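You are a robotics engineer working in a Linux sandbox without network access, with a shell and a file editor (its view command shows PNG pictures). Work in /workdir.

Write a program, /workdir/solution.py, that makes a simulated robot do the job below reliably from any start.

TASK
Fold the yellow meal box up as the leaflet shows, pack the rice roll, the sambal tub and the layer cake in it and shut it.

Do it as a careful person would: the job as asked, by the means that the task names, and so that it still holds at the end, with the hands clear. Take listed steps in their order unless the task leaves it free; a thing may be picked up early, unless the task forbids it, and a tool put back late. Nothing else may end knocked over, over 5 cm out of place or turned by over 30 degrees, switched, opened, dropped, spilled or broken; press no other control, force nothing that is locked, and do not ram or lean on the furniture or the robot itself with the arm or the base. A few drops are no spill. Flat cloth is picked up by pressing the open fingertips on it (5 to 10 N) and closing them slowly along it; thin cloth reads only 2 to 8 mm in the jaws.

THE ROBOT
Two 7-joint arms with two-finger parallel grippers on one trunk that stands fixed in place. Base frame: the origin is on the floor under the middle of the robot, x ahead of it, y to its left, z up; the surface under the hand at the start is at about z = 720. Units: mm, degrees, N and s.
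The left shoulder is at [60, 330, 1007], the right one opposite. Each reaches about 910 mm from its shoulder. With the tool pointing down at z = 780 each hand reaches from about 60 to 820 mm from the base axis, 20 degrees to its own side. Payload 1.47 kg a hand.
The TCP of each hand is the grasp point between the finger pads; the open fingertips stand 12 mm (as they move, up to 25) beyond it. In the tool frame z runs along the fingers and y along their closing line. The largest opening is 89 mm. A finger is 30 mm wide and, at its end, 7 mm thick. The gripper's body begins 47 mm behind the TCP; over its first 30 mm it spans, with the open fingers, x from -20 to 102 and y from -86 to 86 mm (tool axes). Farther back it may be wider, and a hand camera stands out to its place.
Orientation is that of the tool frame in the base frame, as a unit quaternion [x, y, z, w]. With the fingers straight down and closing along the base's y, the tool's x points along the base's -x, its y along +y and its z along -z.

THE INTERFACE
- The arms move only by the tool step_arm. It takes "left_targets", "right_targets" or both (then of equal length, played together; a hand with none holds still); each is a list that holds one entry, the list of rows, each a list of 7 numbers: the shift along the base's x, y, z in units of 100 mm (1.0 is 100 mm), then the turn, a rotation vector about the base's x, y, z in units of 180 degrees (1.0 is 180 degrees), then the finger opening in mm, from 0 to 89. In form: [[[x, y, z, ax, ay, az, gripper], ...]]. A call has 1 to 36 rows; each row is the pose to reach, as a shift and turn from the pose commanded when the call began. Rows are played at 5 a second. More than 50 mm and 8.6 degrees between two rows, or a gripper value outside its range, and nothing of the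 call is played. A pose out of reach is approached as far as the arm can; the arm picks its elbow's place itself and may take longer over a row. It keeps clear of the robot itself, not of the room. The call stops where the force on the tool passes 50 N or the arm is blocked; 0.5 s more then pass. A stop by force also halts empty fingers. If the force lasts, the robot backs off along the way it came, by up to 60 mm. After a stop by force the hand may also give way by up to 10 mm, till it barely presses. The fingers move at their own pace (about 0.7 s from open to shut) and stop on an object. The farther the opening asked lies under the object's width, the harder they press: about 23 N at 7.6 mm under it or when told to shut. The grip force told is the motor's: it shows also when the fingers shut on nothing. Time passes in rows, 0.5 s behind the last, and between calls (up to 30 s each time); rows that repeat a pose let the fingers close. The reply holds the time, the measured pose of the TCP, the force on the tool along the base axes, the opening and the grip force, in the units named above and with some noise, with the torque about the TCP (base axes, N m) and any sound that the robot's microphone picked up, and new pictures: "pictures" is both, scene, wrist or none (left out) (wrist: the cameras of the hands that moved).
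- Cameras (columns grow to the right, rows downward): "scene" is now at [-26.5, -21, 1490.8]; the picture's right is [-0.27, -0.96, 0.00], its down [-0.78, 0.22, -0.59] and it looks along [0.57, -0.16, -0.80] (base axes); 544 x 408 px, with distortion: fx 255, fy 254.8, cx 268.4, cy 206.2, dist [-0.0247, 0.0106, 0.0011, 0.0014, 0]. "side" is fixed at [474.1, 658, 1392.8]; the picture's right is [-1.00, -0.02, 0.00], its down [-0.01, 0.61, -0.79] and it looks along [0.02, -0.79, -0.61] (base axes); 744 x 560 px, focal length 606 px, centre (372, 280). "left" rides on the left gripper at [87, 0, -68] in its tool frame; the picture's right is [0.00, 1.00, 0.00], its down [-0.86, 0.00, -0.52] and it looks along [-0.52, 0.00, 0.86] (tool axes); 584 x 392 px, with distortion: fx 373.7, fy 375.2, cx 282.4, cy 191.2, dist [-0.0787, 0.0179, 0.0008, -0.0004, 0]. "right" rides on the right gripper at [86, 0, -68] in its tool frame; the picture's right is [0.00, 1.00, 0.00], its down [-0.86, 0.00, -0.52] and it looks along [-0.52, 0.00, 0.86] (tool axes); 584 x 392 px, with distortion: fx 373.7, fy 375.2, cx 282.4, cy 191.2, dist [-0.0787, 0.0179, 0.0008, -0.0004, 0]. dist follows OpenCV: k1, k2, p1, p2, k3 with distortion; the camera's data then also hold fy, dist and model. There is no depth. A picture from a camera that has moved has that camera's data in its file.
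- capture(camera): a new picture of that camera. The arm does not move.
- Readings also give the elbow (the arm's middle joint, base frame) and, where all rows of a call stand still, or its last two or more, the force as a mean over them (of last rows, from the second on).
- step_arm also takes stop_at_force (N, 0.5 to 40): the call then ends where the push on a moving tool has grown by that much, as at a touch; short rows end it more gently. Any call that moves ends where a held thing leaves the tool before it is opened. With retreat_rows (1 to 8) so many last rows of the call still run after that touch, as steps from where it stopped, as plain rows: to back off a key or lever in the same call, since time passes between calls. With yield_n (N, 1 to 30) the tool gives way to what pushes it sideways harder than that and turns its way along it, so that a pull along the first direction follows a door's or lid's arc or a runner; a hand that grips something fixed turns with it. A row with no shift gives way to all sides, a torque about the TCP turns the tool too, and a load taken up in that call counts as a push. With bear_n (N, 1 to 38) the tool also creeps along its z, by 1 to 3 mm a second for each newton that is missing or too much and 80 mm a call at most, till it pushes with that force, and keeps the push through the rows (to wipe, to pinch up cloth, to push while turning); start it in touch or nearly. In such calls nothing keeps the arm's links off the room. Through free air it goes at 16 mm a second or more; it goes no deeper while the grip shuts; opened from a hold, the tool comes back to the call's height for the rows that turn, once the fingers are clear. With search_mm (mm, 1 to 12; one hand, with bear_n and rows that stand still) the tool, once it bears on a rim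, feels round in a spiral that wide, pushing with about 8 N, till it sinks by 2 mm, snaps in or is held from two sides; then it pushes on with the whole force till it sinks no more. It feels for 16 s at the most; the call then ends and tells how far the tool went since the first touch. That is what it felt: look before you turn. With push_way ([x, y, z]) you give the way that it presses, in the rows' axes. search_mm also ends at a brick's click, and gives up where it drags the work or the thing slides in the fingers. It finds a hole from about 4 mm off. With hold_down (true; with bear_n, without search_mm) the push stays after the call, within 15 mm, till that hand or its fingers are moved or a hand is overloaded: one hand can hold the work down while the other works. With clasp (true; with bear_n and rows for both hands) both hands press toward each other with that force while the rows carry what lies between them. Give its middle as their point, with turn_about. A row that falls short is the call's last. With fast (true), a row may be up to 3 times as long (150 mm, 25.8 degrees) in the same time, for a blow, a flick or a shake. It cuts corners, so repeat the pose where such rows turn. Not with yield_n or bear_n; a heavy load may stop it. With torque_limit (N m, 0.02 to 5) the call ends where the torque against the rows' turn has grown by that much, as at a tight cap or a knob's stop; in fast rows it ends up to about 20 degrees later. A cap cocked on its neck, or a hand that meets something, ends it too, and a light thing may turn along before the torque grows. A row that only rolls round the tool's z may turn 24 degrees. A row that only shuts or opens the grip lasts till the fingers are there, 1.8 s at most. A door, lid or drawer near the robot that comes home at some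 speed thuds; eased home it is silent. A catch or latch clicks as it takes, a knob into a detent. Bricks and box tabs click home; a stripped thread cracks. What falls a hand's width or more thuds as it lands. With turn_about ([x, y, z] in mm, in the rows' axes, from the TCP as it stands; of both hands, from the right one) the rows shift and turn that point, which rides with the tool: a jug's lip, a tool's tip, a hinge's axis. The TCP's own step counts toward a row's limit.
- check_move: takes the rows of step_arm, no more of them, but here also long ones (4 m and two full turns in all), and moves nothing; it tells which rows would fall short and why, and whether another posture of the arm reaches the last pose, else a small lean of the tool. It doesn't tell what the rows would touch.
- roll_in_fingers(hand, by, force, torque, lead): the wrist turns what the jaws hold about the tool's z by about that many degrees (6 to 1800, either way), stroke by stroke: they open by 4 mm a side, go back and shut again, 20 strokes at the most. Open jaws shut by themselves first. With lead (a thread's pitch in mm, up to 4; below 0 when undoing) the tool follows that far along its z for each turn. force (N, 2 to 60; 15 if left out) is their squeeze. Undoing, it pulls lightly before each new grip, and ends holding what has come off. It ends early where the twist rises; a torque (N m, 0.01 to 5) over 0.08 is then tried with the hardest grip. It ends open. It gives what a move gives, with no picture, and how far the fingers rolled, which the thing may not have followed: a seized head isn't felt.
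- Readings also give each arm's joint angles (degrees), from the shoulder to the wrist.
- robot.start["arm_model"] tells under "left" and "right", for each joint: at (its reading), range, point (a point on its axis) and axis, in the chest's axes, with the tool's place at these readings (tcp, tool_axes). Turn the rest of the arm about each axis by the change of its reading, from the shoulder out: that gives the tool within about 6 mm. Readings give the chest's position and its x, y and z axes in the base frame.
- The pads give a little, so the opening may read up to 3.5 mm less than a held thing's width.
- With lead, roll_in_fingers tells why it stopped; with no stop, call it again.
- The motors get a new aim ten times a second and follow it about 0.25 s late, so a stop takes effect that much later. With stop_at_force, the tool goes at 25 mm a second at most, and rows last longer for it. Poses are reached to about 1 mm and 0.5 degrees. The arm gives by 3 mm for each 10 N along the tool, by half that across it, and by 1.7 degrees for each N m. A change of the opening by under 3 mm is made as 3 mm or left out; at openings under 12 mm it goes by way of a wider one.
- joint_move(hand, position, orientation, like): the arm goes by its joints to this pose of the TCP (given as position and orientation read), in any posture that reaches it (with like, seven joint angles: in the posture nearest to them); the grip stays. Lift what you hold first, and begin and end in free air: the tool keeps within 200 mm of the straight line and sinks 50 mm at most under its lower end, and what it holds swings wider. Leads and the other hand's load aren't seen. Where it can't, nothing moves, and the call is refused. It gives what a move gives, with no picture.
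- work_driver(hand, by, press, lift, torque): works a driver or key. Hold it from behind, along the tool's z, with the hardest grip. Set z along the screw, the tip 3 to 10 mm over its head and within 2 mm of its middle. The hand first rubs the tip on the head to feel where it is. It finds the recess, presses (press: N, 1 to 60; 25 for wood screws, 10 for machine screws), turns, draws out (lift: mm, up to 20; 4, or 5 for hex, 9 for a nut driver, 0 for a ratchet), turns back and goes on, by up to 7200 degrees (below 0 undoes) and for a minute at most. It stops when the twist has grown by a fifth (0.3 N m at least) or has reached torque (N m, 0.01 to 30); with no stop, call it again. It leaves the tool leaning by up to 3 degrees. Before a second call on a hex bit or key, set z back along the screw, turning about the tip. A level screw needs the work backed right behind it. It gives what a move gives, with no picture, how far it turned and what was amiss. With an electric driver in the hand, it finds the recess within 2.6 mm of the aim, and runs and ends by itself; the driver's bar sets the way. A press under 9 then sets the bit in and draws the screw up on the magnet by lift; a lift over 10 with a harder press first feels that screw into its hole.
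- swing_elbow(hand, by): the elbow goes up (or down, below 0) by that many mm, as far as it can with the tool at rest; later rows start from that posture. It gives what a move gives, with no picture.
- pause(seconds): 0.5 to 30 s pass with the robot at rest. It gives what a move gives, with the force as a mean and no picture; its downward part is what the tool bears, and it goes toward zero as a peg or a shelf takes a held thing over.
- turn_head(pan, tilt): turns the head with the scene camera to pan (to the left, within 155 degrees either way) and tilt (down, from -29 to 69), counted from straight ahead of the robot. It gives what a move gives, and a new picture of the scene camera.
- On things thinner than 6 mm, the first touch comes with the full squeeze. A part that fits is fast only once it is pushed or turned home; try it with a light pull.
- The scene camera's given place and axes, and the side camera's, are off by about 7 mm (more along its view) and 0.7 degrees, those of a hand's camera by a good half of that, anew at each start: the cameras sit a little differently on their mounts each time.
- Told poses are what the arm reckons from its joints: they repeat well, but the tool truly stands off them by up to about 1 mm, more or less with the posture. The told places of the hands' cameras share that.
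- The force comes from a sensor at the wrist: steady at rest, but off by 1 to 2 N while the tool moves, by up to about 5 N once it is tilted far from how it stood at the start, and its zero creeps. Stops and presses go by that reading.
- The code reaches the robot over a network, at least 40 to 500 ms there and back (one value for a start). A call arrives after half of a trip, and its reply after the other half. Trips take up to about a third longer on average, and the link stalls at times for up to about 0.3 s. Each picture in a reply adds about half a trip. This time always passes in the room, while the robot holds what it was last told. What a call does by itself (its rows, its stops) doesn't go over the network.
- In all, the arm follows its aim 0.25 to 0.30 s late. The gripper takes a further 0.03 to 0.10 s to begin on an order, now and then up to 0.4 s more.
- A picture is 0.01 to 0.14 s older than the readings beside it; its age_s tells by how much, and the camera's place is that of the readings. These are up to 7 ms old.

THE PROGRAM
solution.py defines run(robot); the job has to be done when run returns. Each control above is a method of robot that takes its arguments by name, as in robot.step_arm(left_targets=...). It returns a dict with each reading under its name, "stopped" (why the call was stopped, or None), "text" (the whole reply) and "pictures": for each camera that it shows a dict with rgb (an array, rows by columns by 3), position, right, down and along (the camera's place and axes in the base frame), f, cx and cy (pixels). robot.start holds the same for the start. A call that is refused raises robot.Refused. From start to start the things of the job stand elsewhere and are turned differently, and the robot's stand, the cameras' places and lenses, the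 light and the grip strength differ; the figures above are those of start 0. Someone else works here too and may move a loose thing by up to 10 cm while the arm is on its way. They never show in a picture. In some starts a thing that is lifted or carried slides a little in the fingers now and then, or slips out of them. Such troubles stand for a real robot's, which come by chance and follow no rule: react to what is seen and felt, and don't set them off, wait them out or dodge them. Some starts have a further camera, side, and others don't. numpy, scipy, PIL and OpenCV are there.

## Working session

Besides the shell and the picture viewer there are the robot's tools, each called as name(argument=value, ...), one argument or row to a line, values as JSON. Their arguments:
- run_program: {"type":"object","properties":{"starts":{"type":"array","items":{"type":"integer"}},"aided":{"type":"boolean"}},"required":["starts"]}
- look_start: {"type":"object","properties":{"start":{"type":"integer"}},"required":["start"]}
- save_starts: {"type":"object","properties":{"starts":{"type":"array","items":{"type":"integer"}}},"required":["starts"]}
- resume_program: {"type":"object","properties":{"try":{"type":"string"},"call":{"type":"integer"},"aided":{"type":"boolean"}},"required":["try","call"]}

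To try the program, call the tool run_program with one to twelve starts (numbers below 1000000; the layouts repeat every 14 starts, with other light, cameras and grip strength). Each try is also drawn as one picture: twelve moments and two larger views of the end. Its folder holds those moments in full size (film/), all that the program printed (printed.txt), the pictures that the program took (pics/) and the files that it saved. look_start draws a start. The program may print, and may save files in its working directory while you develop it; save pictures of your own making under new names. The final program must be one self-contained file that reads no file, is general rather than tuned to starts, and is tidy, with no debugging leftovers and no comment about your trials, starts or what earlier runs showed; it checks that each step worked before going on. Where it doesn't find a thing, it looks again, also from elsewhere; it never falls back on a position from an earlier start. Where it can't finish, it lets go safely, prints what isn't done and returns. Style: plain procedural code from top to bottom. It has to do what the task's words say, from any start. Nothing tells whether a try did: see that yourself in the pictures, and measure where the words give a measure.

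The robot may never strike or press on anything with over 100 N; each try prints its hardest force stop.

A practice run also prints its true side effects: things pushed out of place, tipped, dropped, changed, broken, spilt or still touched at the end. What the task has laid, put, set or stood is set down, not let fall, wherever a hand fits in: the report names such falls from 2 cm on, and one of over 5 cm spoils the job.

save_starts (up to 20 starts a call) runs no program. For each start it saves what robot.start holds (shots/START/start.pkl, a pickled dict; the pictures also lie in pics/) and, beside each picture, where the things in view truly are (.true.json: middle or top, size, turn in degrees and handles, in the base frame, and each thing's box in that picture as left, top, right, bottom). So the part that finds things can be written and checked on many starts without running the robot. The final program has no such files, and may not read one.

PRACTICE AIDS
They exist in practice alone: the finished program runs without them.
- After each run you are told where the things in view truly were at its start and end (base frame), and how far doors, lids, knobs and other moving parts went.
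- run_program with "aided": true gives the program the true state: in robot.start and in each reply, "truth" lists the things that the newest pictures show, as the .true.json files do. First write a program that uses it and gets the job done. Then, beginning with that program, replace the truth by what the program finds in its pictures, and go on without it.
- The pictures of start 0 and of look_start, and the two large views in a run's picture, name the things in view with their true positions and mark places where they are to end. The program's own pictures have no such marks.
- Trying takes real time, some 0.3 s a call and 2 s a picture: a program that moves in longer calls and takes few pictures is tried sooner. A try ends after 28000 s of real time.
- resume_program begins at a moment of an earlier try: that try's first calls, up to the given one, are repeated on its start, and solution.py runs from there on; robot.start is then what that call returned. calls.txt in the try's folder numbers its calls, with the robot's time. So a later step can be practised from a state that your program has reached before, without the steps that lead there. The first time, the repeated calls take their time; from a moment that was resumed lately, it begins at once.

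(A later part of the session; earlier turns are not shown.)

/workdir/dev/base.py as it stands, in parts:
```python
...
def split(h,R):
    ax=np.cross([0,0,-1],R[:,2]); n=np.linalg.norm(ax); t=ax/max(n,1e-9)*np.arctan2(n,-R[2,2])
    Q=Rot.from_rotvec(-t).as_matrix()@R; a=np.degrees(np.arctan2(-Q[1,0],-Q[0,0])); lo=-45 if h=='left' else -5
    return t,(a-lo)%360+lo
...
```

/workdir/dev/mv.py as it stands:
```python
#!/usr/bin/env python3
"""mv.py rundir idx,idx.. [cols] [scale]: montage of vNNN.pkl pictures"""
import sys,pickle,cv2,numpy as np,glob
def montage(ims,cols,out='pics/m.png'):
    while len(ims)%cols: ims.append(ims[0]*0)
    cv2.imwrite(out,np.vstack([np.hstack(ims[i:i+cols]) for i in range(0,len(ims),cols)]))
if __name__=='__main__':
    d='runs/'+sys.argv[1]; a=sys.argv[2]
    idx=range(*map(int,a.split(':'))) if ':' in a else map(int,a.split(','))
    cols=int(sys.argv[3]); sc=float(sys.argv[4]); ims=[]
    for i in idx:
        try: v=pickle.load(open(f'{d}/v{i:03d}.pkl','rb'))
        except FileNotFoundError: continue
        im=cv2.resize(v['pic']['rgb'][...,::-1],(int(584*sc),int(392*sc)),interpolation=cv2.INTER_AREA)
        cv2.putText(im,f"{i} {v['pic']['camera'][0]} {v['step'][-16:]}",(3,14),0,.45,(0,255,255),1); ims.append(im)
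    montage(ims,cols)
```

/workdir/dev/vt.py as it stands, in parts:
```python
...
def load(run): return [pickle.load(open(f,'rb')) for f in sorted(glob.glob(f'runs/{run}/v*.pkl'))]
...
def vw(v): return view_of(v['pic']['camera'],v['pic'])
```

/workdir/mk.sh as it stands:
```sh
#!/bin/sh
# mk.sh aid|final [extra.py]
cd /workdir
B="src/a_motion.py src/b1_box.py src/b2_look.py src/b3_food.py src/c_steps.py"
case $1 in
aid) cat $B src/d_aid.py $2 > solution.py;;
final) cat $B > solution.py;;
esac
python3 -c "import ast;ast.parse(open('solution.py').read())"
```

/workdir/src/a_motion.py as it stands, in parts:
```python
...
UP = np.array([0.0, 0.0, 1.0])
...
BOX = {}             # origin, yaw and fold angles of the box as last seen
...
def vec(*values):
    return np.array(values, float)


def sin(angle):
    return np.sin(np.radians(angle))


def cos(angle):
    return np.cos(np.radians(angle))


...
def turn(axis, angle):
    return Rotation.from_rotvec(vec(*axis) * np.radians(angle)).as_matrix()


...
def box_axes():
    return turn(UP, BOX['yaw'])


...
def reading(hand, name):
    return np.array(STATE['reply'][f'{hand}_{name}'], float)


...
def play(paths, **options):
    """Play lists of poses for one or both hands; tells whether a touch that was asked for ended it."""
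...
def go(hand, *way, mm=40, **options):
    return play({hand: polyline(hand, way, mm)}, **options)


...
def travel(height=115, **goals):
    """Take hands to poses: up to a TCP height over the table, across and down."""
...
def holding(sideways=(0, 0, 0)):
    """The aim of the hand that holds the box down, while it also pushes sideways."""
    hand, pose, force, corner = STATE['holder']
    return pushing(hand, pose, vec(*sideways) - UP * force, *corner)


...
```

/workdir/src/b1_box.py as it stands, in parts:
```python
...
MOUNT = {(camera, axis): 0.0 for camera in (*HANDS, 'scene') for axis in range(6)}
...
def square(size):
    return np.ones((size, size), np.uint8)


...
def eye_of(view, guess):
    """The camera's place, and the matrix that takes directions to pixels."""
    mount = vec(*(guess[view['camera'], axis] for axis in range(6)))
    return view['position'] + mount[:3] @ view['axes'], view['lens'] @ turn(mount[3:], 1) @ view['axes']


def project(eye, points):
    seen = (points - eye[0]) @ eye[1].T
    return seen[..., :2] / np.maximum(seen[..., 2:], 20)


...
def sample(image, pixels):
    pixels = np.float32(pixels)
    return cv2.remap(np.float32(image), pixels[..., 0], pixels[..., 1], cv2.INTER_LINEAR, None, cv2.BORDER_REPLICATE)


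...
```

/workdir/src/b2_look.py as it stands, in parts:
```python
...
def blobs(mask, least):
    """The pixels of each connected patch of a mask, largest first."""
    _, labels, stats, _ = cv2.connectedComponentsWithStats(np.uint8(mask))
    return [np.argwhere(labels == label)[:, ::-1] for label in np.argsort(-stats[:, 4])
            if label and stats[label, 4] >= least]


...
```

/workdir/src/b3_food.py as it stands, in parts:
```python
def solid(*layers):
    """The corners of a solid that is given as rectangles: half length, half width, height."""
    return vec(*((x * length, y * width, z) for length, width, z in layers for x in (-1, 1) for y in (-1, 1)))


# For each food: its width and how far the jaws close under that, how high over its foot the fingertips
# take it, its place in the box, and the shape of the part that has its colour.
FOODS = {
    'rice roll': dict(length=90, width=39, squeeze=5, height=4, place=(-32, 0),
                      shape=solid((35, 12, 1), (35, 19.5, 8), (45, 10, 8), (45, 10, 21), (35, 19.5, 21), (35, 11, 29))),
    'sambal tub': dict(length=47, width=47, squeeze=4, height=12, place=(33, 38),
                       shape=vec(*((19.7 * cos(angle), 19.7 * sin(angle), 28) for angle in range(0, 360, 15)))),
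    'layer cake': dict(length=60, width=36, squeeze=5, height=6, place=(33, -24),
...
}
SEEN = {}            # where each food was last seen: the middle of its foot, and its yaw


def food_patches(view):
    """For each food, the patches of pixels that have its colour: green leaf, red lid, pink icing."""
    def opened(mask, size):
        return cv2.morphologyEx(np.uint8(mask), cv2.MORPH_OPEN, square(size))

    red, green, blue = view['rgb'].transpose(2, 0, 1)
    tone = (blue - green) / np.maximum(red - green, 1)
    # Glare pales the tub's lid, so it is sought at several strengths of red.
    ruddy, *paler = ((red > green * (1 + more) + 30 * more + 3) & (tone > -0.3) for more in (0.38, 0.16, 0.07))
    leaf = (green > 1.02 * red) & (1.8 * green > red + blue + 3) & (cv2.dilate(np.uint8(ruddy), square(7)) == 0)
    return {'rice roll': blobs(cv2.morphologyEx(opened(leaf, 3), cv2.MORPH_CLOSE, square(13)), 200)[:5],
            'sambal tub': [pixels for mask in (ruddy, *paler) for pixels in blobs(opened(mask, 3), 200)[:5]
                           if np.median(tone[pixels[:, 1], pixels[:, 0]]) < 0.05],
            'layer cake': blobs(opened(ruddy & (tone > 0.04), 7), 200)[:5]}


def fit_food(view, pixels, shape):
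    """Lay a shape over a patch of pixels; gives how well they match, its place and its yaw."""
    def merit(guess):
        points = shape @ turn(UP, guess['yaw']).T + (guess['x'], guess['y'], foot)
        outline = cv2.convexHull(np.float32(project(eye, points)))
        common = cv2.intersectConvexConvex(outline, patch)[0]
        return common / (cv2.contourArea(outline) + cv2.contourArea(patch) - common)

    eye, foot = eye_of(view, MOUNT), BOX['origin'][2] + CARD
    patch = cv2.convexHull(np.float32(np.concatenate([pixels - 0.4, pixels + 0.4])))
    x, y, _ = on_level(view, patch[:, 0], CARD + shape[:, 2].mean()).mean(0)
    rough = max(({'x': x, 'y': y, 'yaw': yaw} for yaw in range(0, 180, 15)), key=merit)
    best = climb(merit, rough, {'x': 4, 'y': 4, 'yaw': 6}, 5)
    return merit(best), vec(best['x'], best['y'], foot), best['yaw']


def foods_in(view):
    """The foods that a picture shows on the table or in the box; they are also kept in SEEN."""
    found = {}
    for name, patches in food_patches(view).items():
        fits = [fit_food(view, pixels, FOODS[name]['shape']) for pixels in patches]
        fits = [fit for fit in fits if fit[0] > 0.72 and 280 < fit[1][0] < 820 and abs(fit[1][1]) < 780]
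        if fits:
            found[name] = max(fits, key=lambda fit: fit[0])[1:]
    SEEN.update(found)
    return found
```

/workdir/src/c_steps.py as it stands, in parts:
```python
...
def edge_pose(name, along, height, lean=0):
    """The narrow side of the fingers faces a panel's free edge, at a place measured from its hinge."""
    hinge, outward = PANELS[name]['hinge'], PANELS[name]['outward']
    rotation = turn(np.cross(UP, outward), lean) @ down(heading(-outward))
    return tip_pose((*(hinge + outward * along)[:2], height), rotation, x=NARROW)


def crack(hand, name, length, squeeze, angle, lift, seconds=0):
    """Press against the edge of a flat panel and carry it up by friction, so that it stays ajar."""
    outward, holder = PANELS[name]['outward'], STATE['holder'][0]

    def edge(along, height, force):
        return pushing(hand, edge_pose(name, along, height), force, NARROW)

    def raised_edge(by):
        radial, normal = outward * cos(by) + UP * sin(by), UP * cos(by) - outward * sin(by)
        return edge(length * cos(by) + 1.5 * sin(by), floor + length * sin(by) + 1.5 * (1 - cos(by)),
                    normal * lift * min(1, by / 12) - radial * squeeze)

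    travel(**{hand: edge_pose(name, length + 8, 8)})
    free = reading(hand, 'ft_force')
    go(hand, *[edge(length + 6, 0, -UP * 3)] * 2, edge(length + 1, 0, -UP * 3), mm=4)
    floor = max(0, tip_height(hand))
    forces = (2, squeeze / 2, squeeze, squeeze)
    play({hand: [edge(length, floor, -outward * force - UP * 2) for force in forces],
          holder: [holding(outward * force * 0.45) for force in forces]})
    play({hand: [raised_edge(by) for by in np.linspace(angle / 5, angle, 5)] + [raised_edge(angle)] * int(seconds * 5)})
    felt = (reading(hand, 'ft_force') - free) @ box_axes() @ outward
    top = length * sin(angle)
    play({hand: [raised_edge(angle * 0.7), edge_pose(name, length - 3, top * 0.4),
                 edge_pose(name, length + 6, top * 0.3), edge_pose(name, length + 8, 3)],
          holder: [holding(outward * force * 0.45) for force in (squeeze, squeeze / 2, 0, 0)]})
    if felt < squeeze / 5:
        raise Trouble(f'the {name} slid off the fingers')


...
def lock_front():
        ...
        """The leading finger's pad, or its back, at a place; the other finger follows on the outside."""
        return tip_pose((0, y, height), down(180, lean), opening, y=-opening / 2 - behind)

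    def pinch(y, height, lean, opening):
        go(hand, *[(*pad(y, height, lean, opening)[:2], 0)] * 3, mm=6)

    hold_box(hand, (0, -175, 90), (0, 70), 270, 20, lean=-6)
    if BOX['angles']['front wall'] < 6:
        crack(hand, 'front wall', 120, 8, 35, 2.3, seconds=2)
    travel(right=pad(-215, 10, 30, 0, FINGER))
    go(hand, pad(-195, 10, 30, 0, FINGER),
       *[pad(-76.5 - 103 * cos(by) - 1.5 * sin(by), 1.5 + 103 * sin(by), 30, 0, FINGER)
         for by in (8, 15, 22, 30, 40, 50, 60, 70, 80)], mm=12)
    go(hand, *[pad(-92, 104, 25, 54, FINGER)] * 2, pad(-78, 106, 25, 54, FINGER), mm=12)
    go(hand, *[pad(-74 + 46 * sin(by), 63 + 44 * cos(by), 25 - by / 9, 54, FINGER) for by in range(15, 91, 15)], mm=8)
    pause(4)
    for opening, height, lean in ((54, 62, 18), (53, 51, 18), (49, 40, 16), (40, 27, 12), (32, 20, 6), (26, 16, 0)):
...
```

View /workdir/pics/m.png

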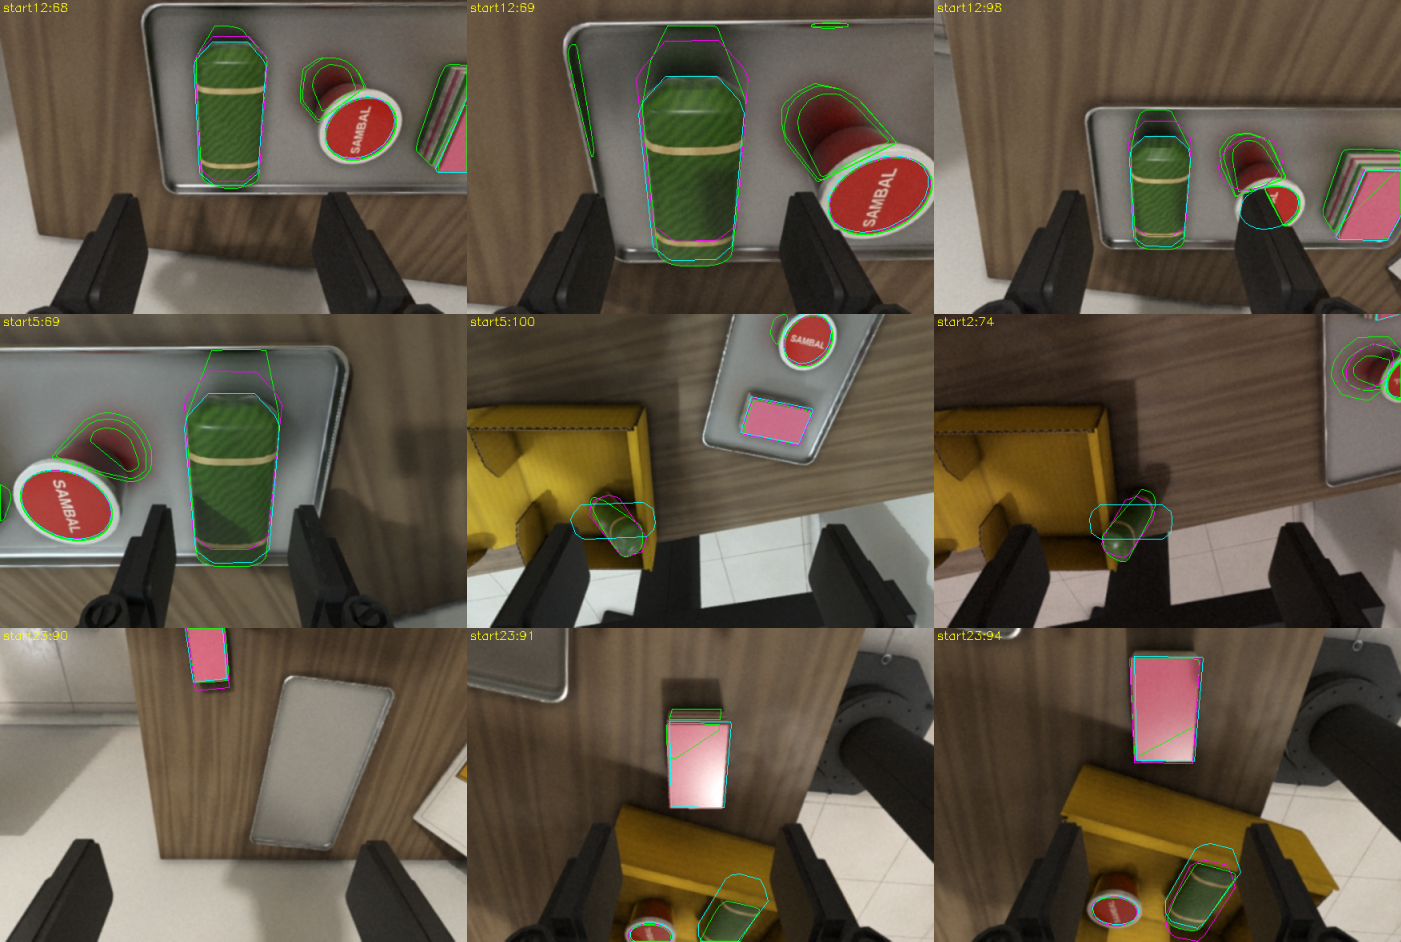

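```bash
cd /workdir; grep -l "held thing left" runs/05*/trace.txt | while read f; do grep -n "held thing left" $f | grep -E "put_in|carry|pack" | cut -c1-130 | sed "s|^|$(basename $(dirname $f)) |"; done; grep -H -i "slip" runs/05*/printed.txt | cut -c1-120; for r in 055_start8 055_start13; do grep -n -B4 -A3 "held thing left" runs/$r/trace.txt | grep -A3 -B4 put_in | cut -c1-140 | tail -12; done
```

```text
051_start13 299:333 660s travel<pack l[1,360,199]F[0,0,0]g0/19 r[49,-80,75]F[0,0,0]g42/0 Ls=91 Rs=91 Lfe=90 Rfe=90 Lbe=92 Rbe=92 F=90 T=90 I=8
051_start8 278:310 570s travel<pack l[-2,360,200]F[0,0,0]g0/23 r[-22,-110,76]F[0,0,-1]g34/0 Ls=91 Rs=91 Lfe=90 Rfe=90 Lbe=92 Rbe=91 F=90 T=89
runs/051_start13/printed.txt:Not done: pack the sambal tub it slipped out of the fingers
runs/051_start8/printed.txt:Not done: pack the rice roll it slipped out of the fingers
runs/059_start2/printed.txt:The rice roll slipped out of the fingers.
runs/059_start23/printed.txt:The rice roll slipped out of the fingers.
runs/059_start23/printed.txt:The sambal tub slipped out of the fingers.
runs/059_start23/printed.txt:The layer cake slipped out of the fingers.
runs/059_start5/printed.txt:The rice roll slipped out of the fingers.
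```

```bash
cd /workdir; cat > dev/fcol.py <<'E'
exec(open('dev/vt.py').read())
import os
R='055_start8,055_start13,055_start3,055_start6,055_start10,058_start16,058_start19,058_start27,059_start12,059_start5,059_start2,059_start23'.split(',')
D=[]
for r in R:
  for i,v in enumerate(load(r)):
    if v['step'].startswith('pack') and v['pic']['camera']=='right': v['id']=f'{r}:{i+1}'; D.append(v)
pickle.dump(D,open('dev/foodpics.pkl','wb')); print(len(D))
last=None
for v in D:
    BOX.update(v['box']); MOUNT.update(v['mount']); view=vw(v); eye=eye_of(view,MOUNT); t=v['truth'].get('rice roll')
    if not t or t['tilt']>5 or not v['step'].endswith('roll') or v['id'].split(':')[0]==last: continue
    pts=FOODS['rice roll']['shape']@turn(UP,t['yaw']).T+vec(*t['centre'])-UP*14.5
    m=np.zeros(view['yellow'].shape,np.uint8); cv2.fillConvexPoly(m,cv2.convexHull(np.int32(project(eye,pts))),1)
    if m.sum()<6000: continue
    last=v['id'].split(':')[0]
    ins=cv2.erode(m,square(7))>0; out=(cv2.dilate(m,square(41))>0)&(cv2.dilate(m,square(7))==0)
    r_,g,b=view['rgb'].transpose(2,0,1); s=(2*g-r_-b)/(2*g+6)
    print(v['id'],'in',np.round(np.percentile(s[ins],[10,25,50,90]),2),'out',np.round(np.percentile(s[out],[50,90,98]),2),np.round(np.median(view['rgb'][ins],0)))
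E
python3 dev/fcol.py
```

```text
199
055_start8:51 in [0.18 0.36 0.38 0.42] out [-0.    0.07  0.16] [ 84. 111.  50.]
055_start13:52 in [0.19 0.36 0.39 0.43] out [-0.    0.05  0.09] [55. 80. 40.]
055_start3:47 in [0.18 0.34 0.37 0.43] out [0.01 0.06 0.11] [ 75. 103.  51.]
055_start6:47 in [0.21 0.37 0.41 0.45] out [0.02 0.11 0.2 ] [ 76. 106.  47.]
055_start10:47 in [0.12 0.25 0.35 0.41] out [0.01 0.05 0.12] [ 87. 113.  56.]
058_start16:47 in [0.2  0.36 0.39 0.43] out [0.   0.07 0.18] [67. 97. 49.]
058_start19:47 in [0.16 0.35 0.37 0.41] out [0.01 0.04 0.07] [ 77. 103.  50.]
058_start27:49 in [0.26 0.39 0.4  0.43] out [0.02 0.06 0.09] [63. 89. 41.]
059_start12:68 in [0.21 0.38 0.41 0.45] out [0.01 0.08 0.15] [63. 90. 42.]
059_start5:68 in [0.22 0.39 0.4  0.44] out [0.04 0.06 0.08] [63. 95. 48.]
059_start2:65 in [0.18 0.35 0.38 0.43] out [-0.02  0.05  0.15] [56. 77. 36.]
059_start23:67 in [0.12 0.23 0.35 0.41] out [0.02 0.06 0.14] [ 77. 105.  53.]
```

```bash
cd /workdir; python3 - <<'E'
p='src/b3_food.py'; s=open(p).read()
old=s[s.index("def food_patches"):s.index("def fit_food")]
new='''def food_patches(view):
    """For each food, the patches of pixels that have its colour: green leaf, red lid, pink icing.

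    Glare pales the foods and the steel tray mirrors them, so each colour is sought at several strengths.
    """
    def opened(mask, size):
        return cv2.morphologyEx(np.uint8(mask), cv2.MORPH_OPEN, square(size))

    def patches(masks):
        return [pixels for mask in masks for pixels in blobs(mask, 200)[:5]]

    red, green, blue = view['rgb'].transpose(2, 0, 1)
    tone = (blue - green) / np.maximum(red - green, 1)
    reds = [(red > green * (1 + more) + 30 * more + 3) & (tone > -0.3) for more in (0.38, 0.16, 0.07)]
    greenish = (green > 1.02 * red) & (cv2.dilate(np.uint8(reds[0]), square(7)) == 0)
    greens = [greenish & (2 * green - red - blue > more * (2 * green + 6)) for more in (0.24, 0.11)]
    return {'rice roll': patches(cv2.morphologyEx(opened(mask, 3), cv2.MORPH_CLOSE, square(19)) for mask in greens),
            'sambal tub': [pixels for pixels in patches(opened(mask, 3) for mask in reds)
                           if np.median(tone[pixels[:, 1], pixels[:, 0]]) < 0.05],
            'layer cake': patches(opened(mask & (tone > 0.04), 7) for mask in reds)}


'''
s=s.replace(old,new); open(p,'w').write(s)
E
cat > dev/fcand.py <<'E'
exec(open('dev/vt.py').read())
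D=pickle.load(open('dev/foodpics.pkl','rb')); out={n:[] for n in FOODS}
for v in D:
    BOX.update(v['box']); MOUNT.update(v['mount']); view=vw(v); eye=eye_of(view,MOUNT)
    for n,ps in food_patches(view).items():
        t=v['truth'].get(n)
        if not t or t['tilt']>5 or not ps: continue
        fits=[(*fit_food(view,p,FOODS[n]['shape']),p) for p in ps]
        for rank,(iou,pl,yaw,p) in enumerate(sorted(fits,key=lambda f:-f[0])):
            if iou<.65: continue
            e=np.linalg.norm(pl[:2]-t['centre'][:2]); col=np.median(view['rgb'][p[:,1],p[:,0]],0)
            ring=sample(view['rgb'].min(-1),project(eye,pl+vec(*((21.6*cos(a),21.6*sin(a),28) for a in range(0,360,10))))[:,None])[:,0]
            edge=((p<3)|(p>(580,388))).any()
            out[n].append((v['id'][4:],rank,iou,e,col[0],np.percentile(ring,30),np.percentile(ring,80),edge,v['step'].endswith(n)))
pickle.dump(out,open('dev/cand.pkl','wb'))
for n,L in out.items():
    top=[x for x in L if x[1]==0]
    print(n,len(top),'iou',np.round(np.percentile([x[2] for x in top if x[3]<5],[2,10,50]),2),'err',np.round(np.percentile([x[3] for x in top if x[8]],[50,90,97]),1))
    for x in top:
        if x[3]>5 and x[2]>.72: print('   ',x[0],f'iou {x[2]:.2f} e {x[3]:.0f} red {x[4]:.0f} ring {x[5]:.0f} {x[6]:.0f}', 'edge'*int(x[7]),'target'*x[8])
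T=[x for x in out['sambal tub'] if x[3]<4]; F=[x for x in out['sambal tub'] if x[3]>12]
for nm,L in (('true',T),('false',F)): print(nm,len(L),'red/ring80',np.round(np.percentile([x[4]/x[6] for x in L],[0,3,10,50,90,100]),2),'ring30/80',np.round(np.percentile([x[5]/x[6] for x in L],[0,3,10,50,90,100]),2))
E
python3 dev/fcand.py
```

```text
rice roll 116 iou [0.85 0.87 0.93] err [2.  4.1 5. ]
    start8:52 iou 0.88 e 5 red 95 ring 19 90  target
    start8:58 iou 0.88 e 5 red 94 ring 19 91  
    start3:54 iou 0.89 e 5 red 81 ring 23 82  
    start6:48 iou 0.87 e 5 red 80 ring 14 76  target
    start6:51 iou 0.88 e 5 red 79 ring 17 78  
    start6:54 iou 0.87 e 6 red 79 ring 18 81  
    start5:73 iou 0.92 e 10 red 63 ring 48 112 edge target
    start23:94 iou 0.75 e 19 red 60 ring 9 46  
    start23:103 iou 0.74 e 20 red 66 ring 11 51  
    start23:112 iou 0.75 e 19 red 61 ring 10 47  
sambal tub 146 iou [0.75 0.94 0.96] err [1.4 2.3 2.6]
    start12:98 iou 0.77 e 39 red 85 ring 74 101  
    start5:72 iou 0.80 e 39 red 91 ring 104 135  
    start2:69 iou 0.76 e 40 red 79 ring 71 89  
    start2:74 iou 0.82 e 39 red 88 ring 80 91 edge 
    start2:78 iou 0.85 e 42 red 78 ring 69 81 edge 
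    start2:82 iou 0.84 e 43 red 87 ring 79 90 edge 
layer cake 109 iou [0.75 0.79 0.95] err [2.3 4.2 9. ]
    start6:50 iou 0.73 e 8 red 230 ring 129 155 edge 
    start23:90 iou 0.83 e 9 red 214 ring 54 107 edge target
    start23:99 iou 0.83 e 9 red 218 ring 55 108 edge target
    start23:108 iou 0.84 e 8 red 208 ring 55 104 edge target
    start23:111 iou 0.73 e 9 red 225 ring 73 223  target
true 419 red/ring80 [0.66 0.81 0.82 0.88 0.97 1.06] ring30/80 [0.11 0.62 0.77 0.94 0.97 0.98]
false 120 red/ring80 [0.66 0.68 0.69 0.78 1.   1.33] ring30/80 [0.66 0.67 0.74 0.82 0.9  0.95]
```

```bash
cd /workdir; python3 - <<'E'
import pickle,numpy as np
o=pickle.load(open('dev/cand.pkl','rb'))
T=[x for x in o['sambal tub'] if x[3]<4 and x[1]==0]; F=[x for x in o['sambal tub'] if x[3]>12 and x[2]>.7]
print('true red',np.percentile([x[4] for x in T],[0,3,10,50]),'false',np.percentile([x[4] for x in F],[50,90,100]), 'false iou',np.percentile([x[2] for x in F],[50,90,100]))
for n in o: print(n,[(x[0],round(x[2],2),round(x[3])) for x in o[n] if x[1]==0 and x[8] and x[2]<.88])
E
```

```text
true red [126.26760101 131.76174225 143.90922089 167.4360733 ] false [ 84.00068665 103.59074402 133.27333069] false iou [0.7450151  0.80853865 0.88473144]
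rice roll [('start8:52', 0.88, 5), ('start6:48', 0.87, 5), ('start10:48', 0.88, 5), ('start12:67', 0.87, 3), ('start12:72', 0.86, 3), ('start12:80', 0.87, 4), ('start12:85', 0.85, 3), ('start12:86', 0.85, 4), ('start12:93', 0.88, 4), ('start12:98', 0.86, 2), ('start2:66', 0.84, 4), ('start2:68', 0.87, 2), ('start2:69', 0.85, 2), ('start2:70', 0.86, 3)]
sambal tub []
layer cake [('start23:90', 0.83, 9), ('start23:91', 0.79, 2), ('start23:92', 0.77, 4), ('start23:93', 0.7, 9), ('start23:95', 0.88, 3), ('start23:96', 0.73, 2), ('start23:97', 0.8, 3), ('start23:99', 0.83, 9), ('start23:100', 0.78, 4), ('start23:101', 0.77, 4), ('start23:102', 0.7, 4), ('start23:104', 0.84, 2), ('start23:105', 0.76, 2), ('start23:106', 0.82, 3), ('start23:108', 0.84, 8), ('start23:109', 0.76, 3), ('start23:110', 0.76, 4), ('start23:111', 0.73, 9), ('start23:113', 0.88, 4), ('start23:114', 0.76, 3), ('start23:115', 0.8, 3)]
```

```bash
cd /workdir; python3 - <<'E'
p='src/b3_food.py'; s=open(p).read()
old=s[s.index("# For each food: its width"):s.index("SEEN = {}")]
new='''# For each food: its size, how far the jaws close under its width, how high over its foot the fingertips take it,
# its place in the box, the shape of the part that has its colour, and how well a patch has to match that.
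FOODS = {
    'rice roll': dict(length=90, width=39, squeeze=5, height=4, place=(-32, 0), match=0.78,
                      shape=solid((35, 12, 1), (35, 19.5, 8), (45, 10, 8), (45, 10, 21), (35, 19.5, 21), (35, 11, 29))),
    'sambal tub': dict(length=47, width=47, squeeze=4, height=12, place=(33, 38), match=0.87,
                       shape=vec(*((19.7 * cos(angle), 19.7 * sin(angle), 28) for angle in range(0, 360, 15)))),
    'layer cake': dict(length=60, width=36, squeeze=5, height=6, place=(33, -24), match=0.72,
                       shape=solid((30, 18, 25), (30, 18, 28))),
}
'''
s=s.replace(old,new).replace("if fit[0] > 0.72 and","if fit[0] > FOODS[name]['match'] and"); open(p,'w').write(s)
E
for r in 059_start5 059_start12; do grep -n "crack" runs/$r/trace.txt | awk -F: '{print}' | grep -E " F=|crack<lock" | grep "lock_front" | sed -E 's/Ls=.*Rbe=[0-9]+//' | cut -c1-150; done; echo; for r in 058_start16 058_start19 058_start27 059_start2 059_start23; do grep "crack<lock" runs/$r/trace.txt | sed -E 's/Ls=.*Rbe=[0-9]+//' | cut -c1-150 | sed -n 2,3p; done
```

```text
158:187 354s crack<lock_front l[-2,56,5]F[-4,0,24]g0/17 r[0,-214,0]F[0,-3,5]g0/18  box=[0, 2, 2],0.6,0  
159:188 355s crack<lock_front l[-2,55,5]F[-4,4,22]g0/17 r[0,-211,0]F[-1,-6,3]g0/17  box=[0, 2, 2],0.6,0  
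160:189 358s crack<lock_front l[-2,55,5]F[-3,3,22]g0/17 r[0,-186,69]F[0,0,0]g0/18  box=[1, 1, 2],0.6,0  
161:190 360s crack<lock_front l[-2,55,5]F[-4,0,23]g0/17 r[0,-220,2]F[0,0,0]g0/18  box=[1, 1, 2],0.6,0  
173:204 378s crack<lock_front l[-2,56,5]F[-4,0,23]g0/17 r[0,-214,0]F[-1,-2,5]g0/18  box=[1, 1, 2],0.5,0  
174:205 380s crack<lock_front l[-2,56,5]F[-4,4,22]g0/17 r[0,-211,0]F[0,-8,4]g0/17  box=[1, 1, 2],0.5,0  
175:206 383s crack<lock_front l[-1,56,5]F[-4,4,22]g0/17 r[0,-187,69]F[1,-4,1]g0/17  F=24 T=12 I=11 box=[1, 1, 2],0.5,0  
176:207 385s crack<lock_front l[-1,56,5]F[-4,0,23]g0/17 r[0,-220,3]F[0,0,0]g0/18  F=8 T=1 I=1 box=[1, 1, 2],0.5,0  
160:189 406s crack<lock_front l[-2,55,4]F[-4,0,22]g0/22 r[0,-215,0]F[0,-3,5]g0/23  box=[0, 1, 1],0.2,0  
161:190 408s crack<lock_front l[-2,55,4]F[-5,4,23]g0/21 r[0,-211,0]F[0,-7,3]g0/22  box=[0, 1, 1],0.2,0  
162:191 412s crack<lock_front l[-2,55,4]F[-4,4,23]g0/22 r[-1,-186,69]F[0,-1,0]g0/22  box=[1, 1, 1],0.2,0  
163:192 413s crack<lock_front l[-2,55,4]F[-4,0,23]g0/22 r[0,-219,2]F[0,0,0]g0/22  box=[1, 1, 1],0.2,0  
175:206 435s crack<lock_front l[-1,55,4]F[-3,0,21]g0/22 r[0,-215,0]F[-1,-3,6]g0/23  box=[0, 1, 1],0.3,0  
176:207 437s crack<lock_front l[-1,55,4]F[-3,5,22]g0/22 r[-1,-211,0]F[0,-7,3]g0/22  box=[0, 1, 1],0.3,0  
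177:208 441s crack<lock_front l[-1,55,4]F[-3,5,22]g0/22 r[-1,-188,68]F[1,-4,1]g0/22  F=23 T=12 I=11 box=[0, 1, 1],0.3,0  
178:209 442s crack<lock_front l[-1,55,4]F[-2,1,21]g0/22 r[0,-219,2]F[0,0,0]g0/23  F=8 T=1 I=1 box=[0, 1, 1],0.3,0  

155 334s crack<lock_front l[-2,56,4]F[-4,4,22]g0/22 r[0,-213,1]F[0,-10,5]g0/22  T=1 box=[0, 0, 1],-0.2,0  
156 338s crack<lock_front l[-2,56,4]F[-3,4,22]g0/22 r[0,-188,69]F[0,-4,2]g0/22  F=23 T=14 I=13 box=[0, 0, 1],-0.2,0  
152 337s crack<lock_front l[-2,56,4]F[-5,5,23]g0/20 r[0,-212,1]F[0,-11,5]g0/20  T=1 box=[0, 1, 1],-0.4,0  
153 341s crack<lock_front l[-2,56,4]F[-4,5,23]g0/20 r[-1,-188,69]F[1,-5,2]g0/20  F=23 T=13 I=12 box=[0, 1, 1],-0.4,0  
163 349s crack<lock_front l[-1,56,4]F[-2,4,19]g0/15 r[0,-212,0]F[0,-11,4]g0/15  T=1 box=[1, 0, 1],0.6,0  
164 353s crack<lock_front l[-1,57,4]F[-2,4,19]g0/15 r[-1,-188,69]F[0,-4,1]g0/15  F=24 T=13 I=12 box=[1, 0, 1],0.6,0  
201 417s crack<lock_front l[-2,55,3]F[-3,5,21]g0/22 r[-1,-211,0]F[-1,-9,4]g0/22  T=1 box=[0, -1, 1],-0.3,0  
202 421s crack<lock_front l[-2,55,3]F[-2,5,21]g0/22 r[-1,-188,69]F[0,-4,0]g0/22  F=23 T=13 I=12 box=[1, -1, 1],-0.3,0  
206 400s crack<lock_front l[-2,55,4]F[-3,3,20]g0/22 r[-1,-212,0]F[1,-10,4]g0/22  box=[-1, 0, 1],-0.0,0  
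207 403s crack<lock_front l[-2,55,4]F[-3,4,20]g0/22 r[-1,-188,69]F[1,-4,1]g0/22  F=22 T=13 I=12 box=[-1, 0, 1],-0.0,0  
```

```bash
cd /workdir; cat > dev/cr.py <<'E'
import re,sys,glob,numpy as np,collections
rows=collections.defaultdict(list)
for d in sorted(glob.glob('runs/05[5-9]_*')+glob.glob('runs/06*')):
    try: L=open(d+'/trace.txt').read().splitlines()
    except FileNotFoundError: continue
    step=''; buf=[]
    for l in L:
        if l.startswith('=='): step=l[3:]
        if re.match(r'\d+ \d+s crack<',l): buf.append(l)
        elif buf:
            if len(buf)==4:
                h='r' if ('right side' in step or 'front' in step) else 'l'
                g=[re.search(h+r'\[(-?\d+),(-?\d+),(-?\d+)\]F\[(-?\d+),(-?\d+),(-?\d+)\]',b).groups() for b in buf]; g=np.array(g,int)
                ax=1 if ('front' in step or 'flap' in step) else 0
                rows[step].append(f"{abs(g[1,ax])}/{abs(g[1,3+ax])}>{abs(g[2,3+ax])}")
            buf=[]
for k,v in rows.items(): print(k,' '.join(v))
E
python3 dev/cr.py
```

```text
fold up the left side 164/15>14 164/15>15 164/15>14 164/15>14 164/14>14 164/15>15 164/15>15 164/14>13 164/16>15 164/15>15 164/15>15 164/15>14 165/16>15 164/15>16
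fold up the right side 164/15>16 165/21>17 165/16>16 165/19>16 165/17>16 165/17>16 165/17>16 165/15>15 164/17>17 166/18>16 164/16>16 165/18>15 164/19>18 165/18>17
fold and lock the front wall 212/12>5 213/10>5 211/8>4 211/10>4 213/12>5 212/11>4 212/9>3 213/10>4 212/11>5 212/11>4 211/7>1 211/7>4 211/9>4 212/10>4 211/6>0 211/8>4
crease the left wing 152/17>15 151/16>16 153/17>18 152/15>15 151/15>14 152/15>15 151/16>16 152/18>17 152/18>18 151/15>15 152/18>16 153/15>14 152/16>16 152/18>16
crease the right wing 152/21>18 152/19>18 151/23>18 152/22>18 151/18>18 152/16>17 152/18>18 152/20>18 152/20>18 151/21>18 151/18>18 152/19>17
crease the flap 342/18>19 343/18>16 343/19>17 343/19>18 342/18>17 342/18>18 343/18>18 342/17>17 343/19>17 342/19>18 342/17>17 342/18>17
```

```bash
cd /workdir; python3 - <<'E'
p='src/c_steps.py'; s=open(p).read()
s=s.replace('''    travel(**{hand: edge_pose(name, length + 8, 8)})
    free = reading(hand, 'ft_force')
''','''    def push():
        return (reading(hand, 'ft_force') - free) @ box_axes() @ outward

    travel(**{hand: edge_pose(name, length + 8, 8)})
    free = reading(hand, 'ft_force')
''')
s=s.replace('''          holder: [holding(outward * force * 0.45) for force in forces]})
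    play({hand: [raised_edge(by) for by in np.linspace(angle / 5, angle, 5)] + [raised_edge(angle)] * int(seconds * 5)})
    felt = (reading(hand, 'ft_force') - free) @ box_axes() @ outward
    top = length * sin(angle)
''','''          holder: [holding(outward * force * 0.45) for force in forces]})
    # The arm gives about 1 mm for 2 N, so the push tells where the edge truly is.
    length += np.clip((push() - squeeze) / 2, -3, 1)
    go(hand, *map(raised_edge, [*np.linspace(0, angle, 6), *[angle] * (seconds * 5)]))
    felt, top = push(), length * sin(angle)
''')
s=s.replace("crack(hand, 'front wall', 120, 8, 35, 2.3, seconds=2)","crack(hand, 'front wall', 120, 10, 35, 2.3, seconds=2)")
open(p,'w').write(s)
E
sed -n '/^def crack/,/^def bend/p' src/c_steps.py; awk 'length>120{print FILENAME": "FNR": "length}' src/a_motion.py src/b*.py src/c_steps.py; ls src; ./mk.sh aid && python3 dev/mock.py
```

```text
def crack(hand, name, length, squeeze, angle, lift, seconds=0):
    """Press against the edge of a flat panel and carry it up by friction, so that it stays ajar."""
    outward, holder = PANELS[name]['outward'], STATE['holder'][0]

    def edge(along, height, force):
        return pushing(hand, edge_pose(name, along, height), force, NARROW)

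    def raised_edge(by):
        radial, normal = outward * cos(by) + UP * sin(by), UP * cos(by) - outward * sin(by)
        return edge(length * cos(by) + 1.5 * sin(by), floor + length * sin(by) + 1.5 * (1 - cos(by)),
                    normal * lift * min(1, by / 12) - radial * squeeze)

    def push():
        return (reading(hand, 'ft_force') - free) @ box_axes() @ outward

    travel(**{hand: edge_pose(name, length + 8, 8)})
    free = reading(hand, 'ft_force')
    go(hand, *[edge(length + 6, 0, -UP * 3)] * 2, edge(length + 1, 0, -UP * 3), mm=4)
    floor = max(0, tip_height(hand))
    forces = (2, squeeze / 2, squeeze, squeeze)
    play({hand: [edge(length, floor, -outward * force - UP * 2) for force in forces],
          holder: [holding(outward * force * 0.45) for force in forces]})
    # The arm gives about 1 mm for 2 N, so the push tells where the edge truly is.
    length += np.clip((push() - squeeze) / 2, -3, 1)
    go(hand, *map(raised_edge, [*np.linspace(0, angle, 6), *[angle] * (seconds * 5)]))
    felt, top = push(), length * sin(angle)
    play({hand: [raised_edge(angle * 0.7), edge_pose(name, length - 3, top * 0.4),
                 edge_pose(name, length + 6, top * 0.3), edge_pose(name, length + 8, 3)],
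          holder: [holding(outward * force * 0.45) for force in (squeeze, squeeze / 2, 0, 0)]})
    if felt < squeeze / 5:
        raise Trouble(f'the {name} slid off the fingers')


def bend(hand, name, length, angle, radius, seconds):
src/b1_box.py: 145: 122
src/b1_box.py: 230: 122
src/c_steps.py: 190: 122
src/c_steps.py: 277: 121
a_motion.py
b1_box.py
b2_look.py
b3_food.py
c_steps.py
d_aid.py
The box is folded, packed and shut.
calls 315 time 892.9999999999991
```

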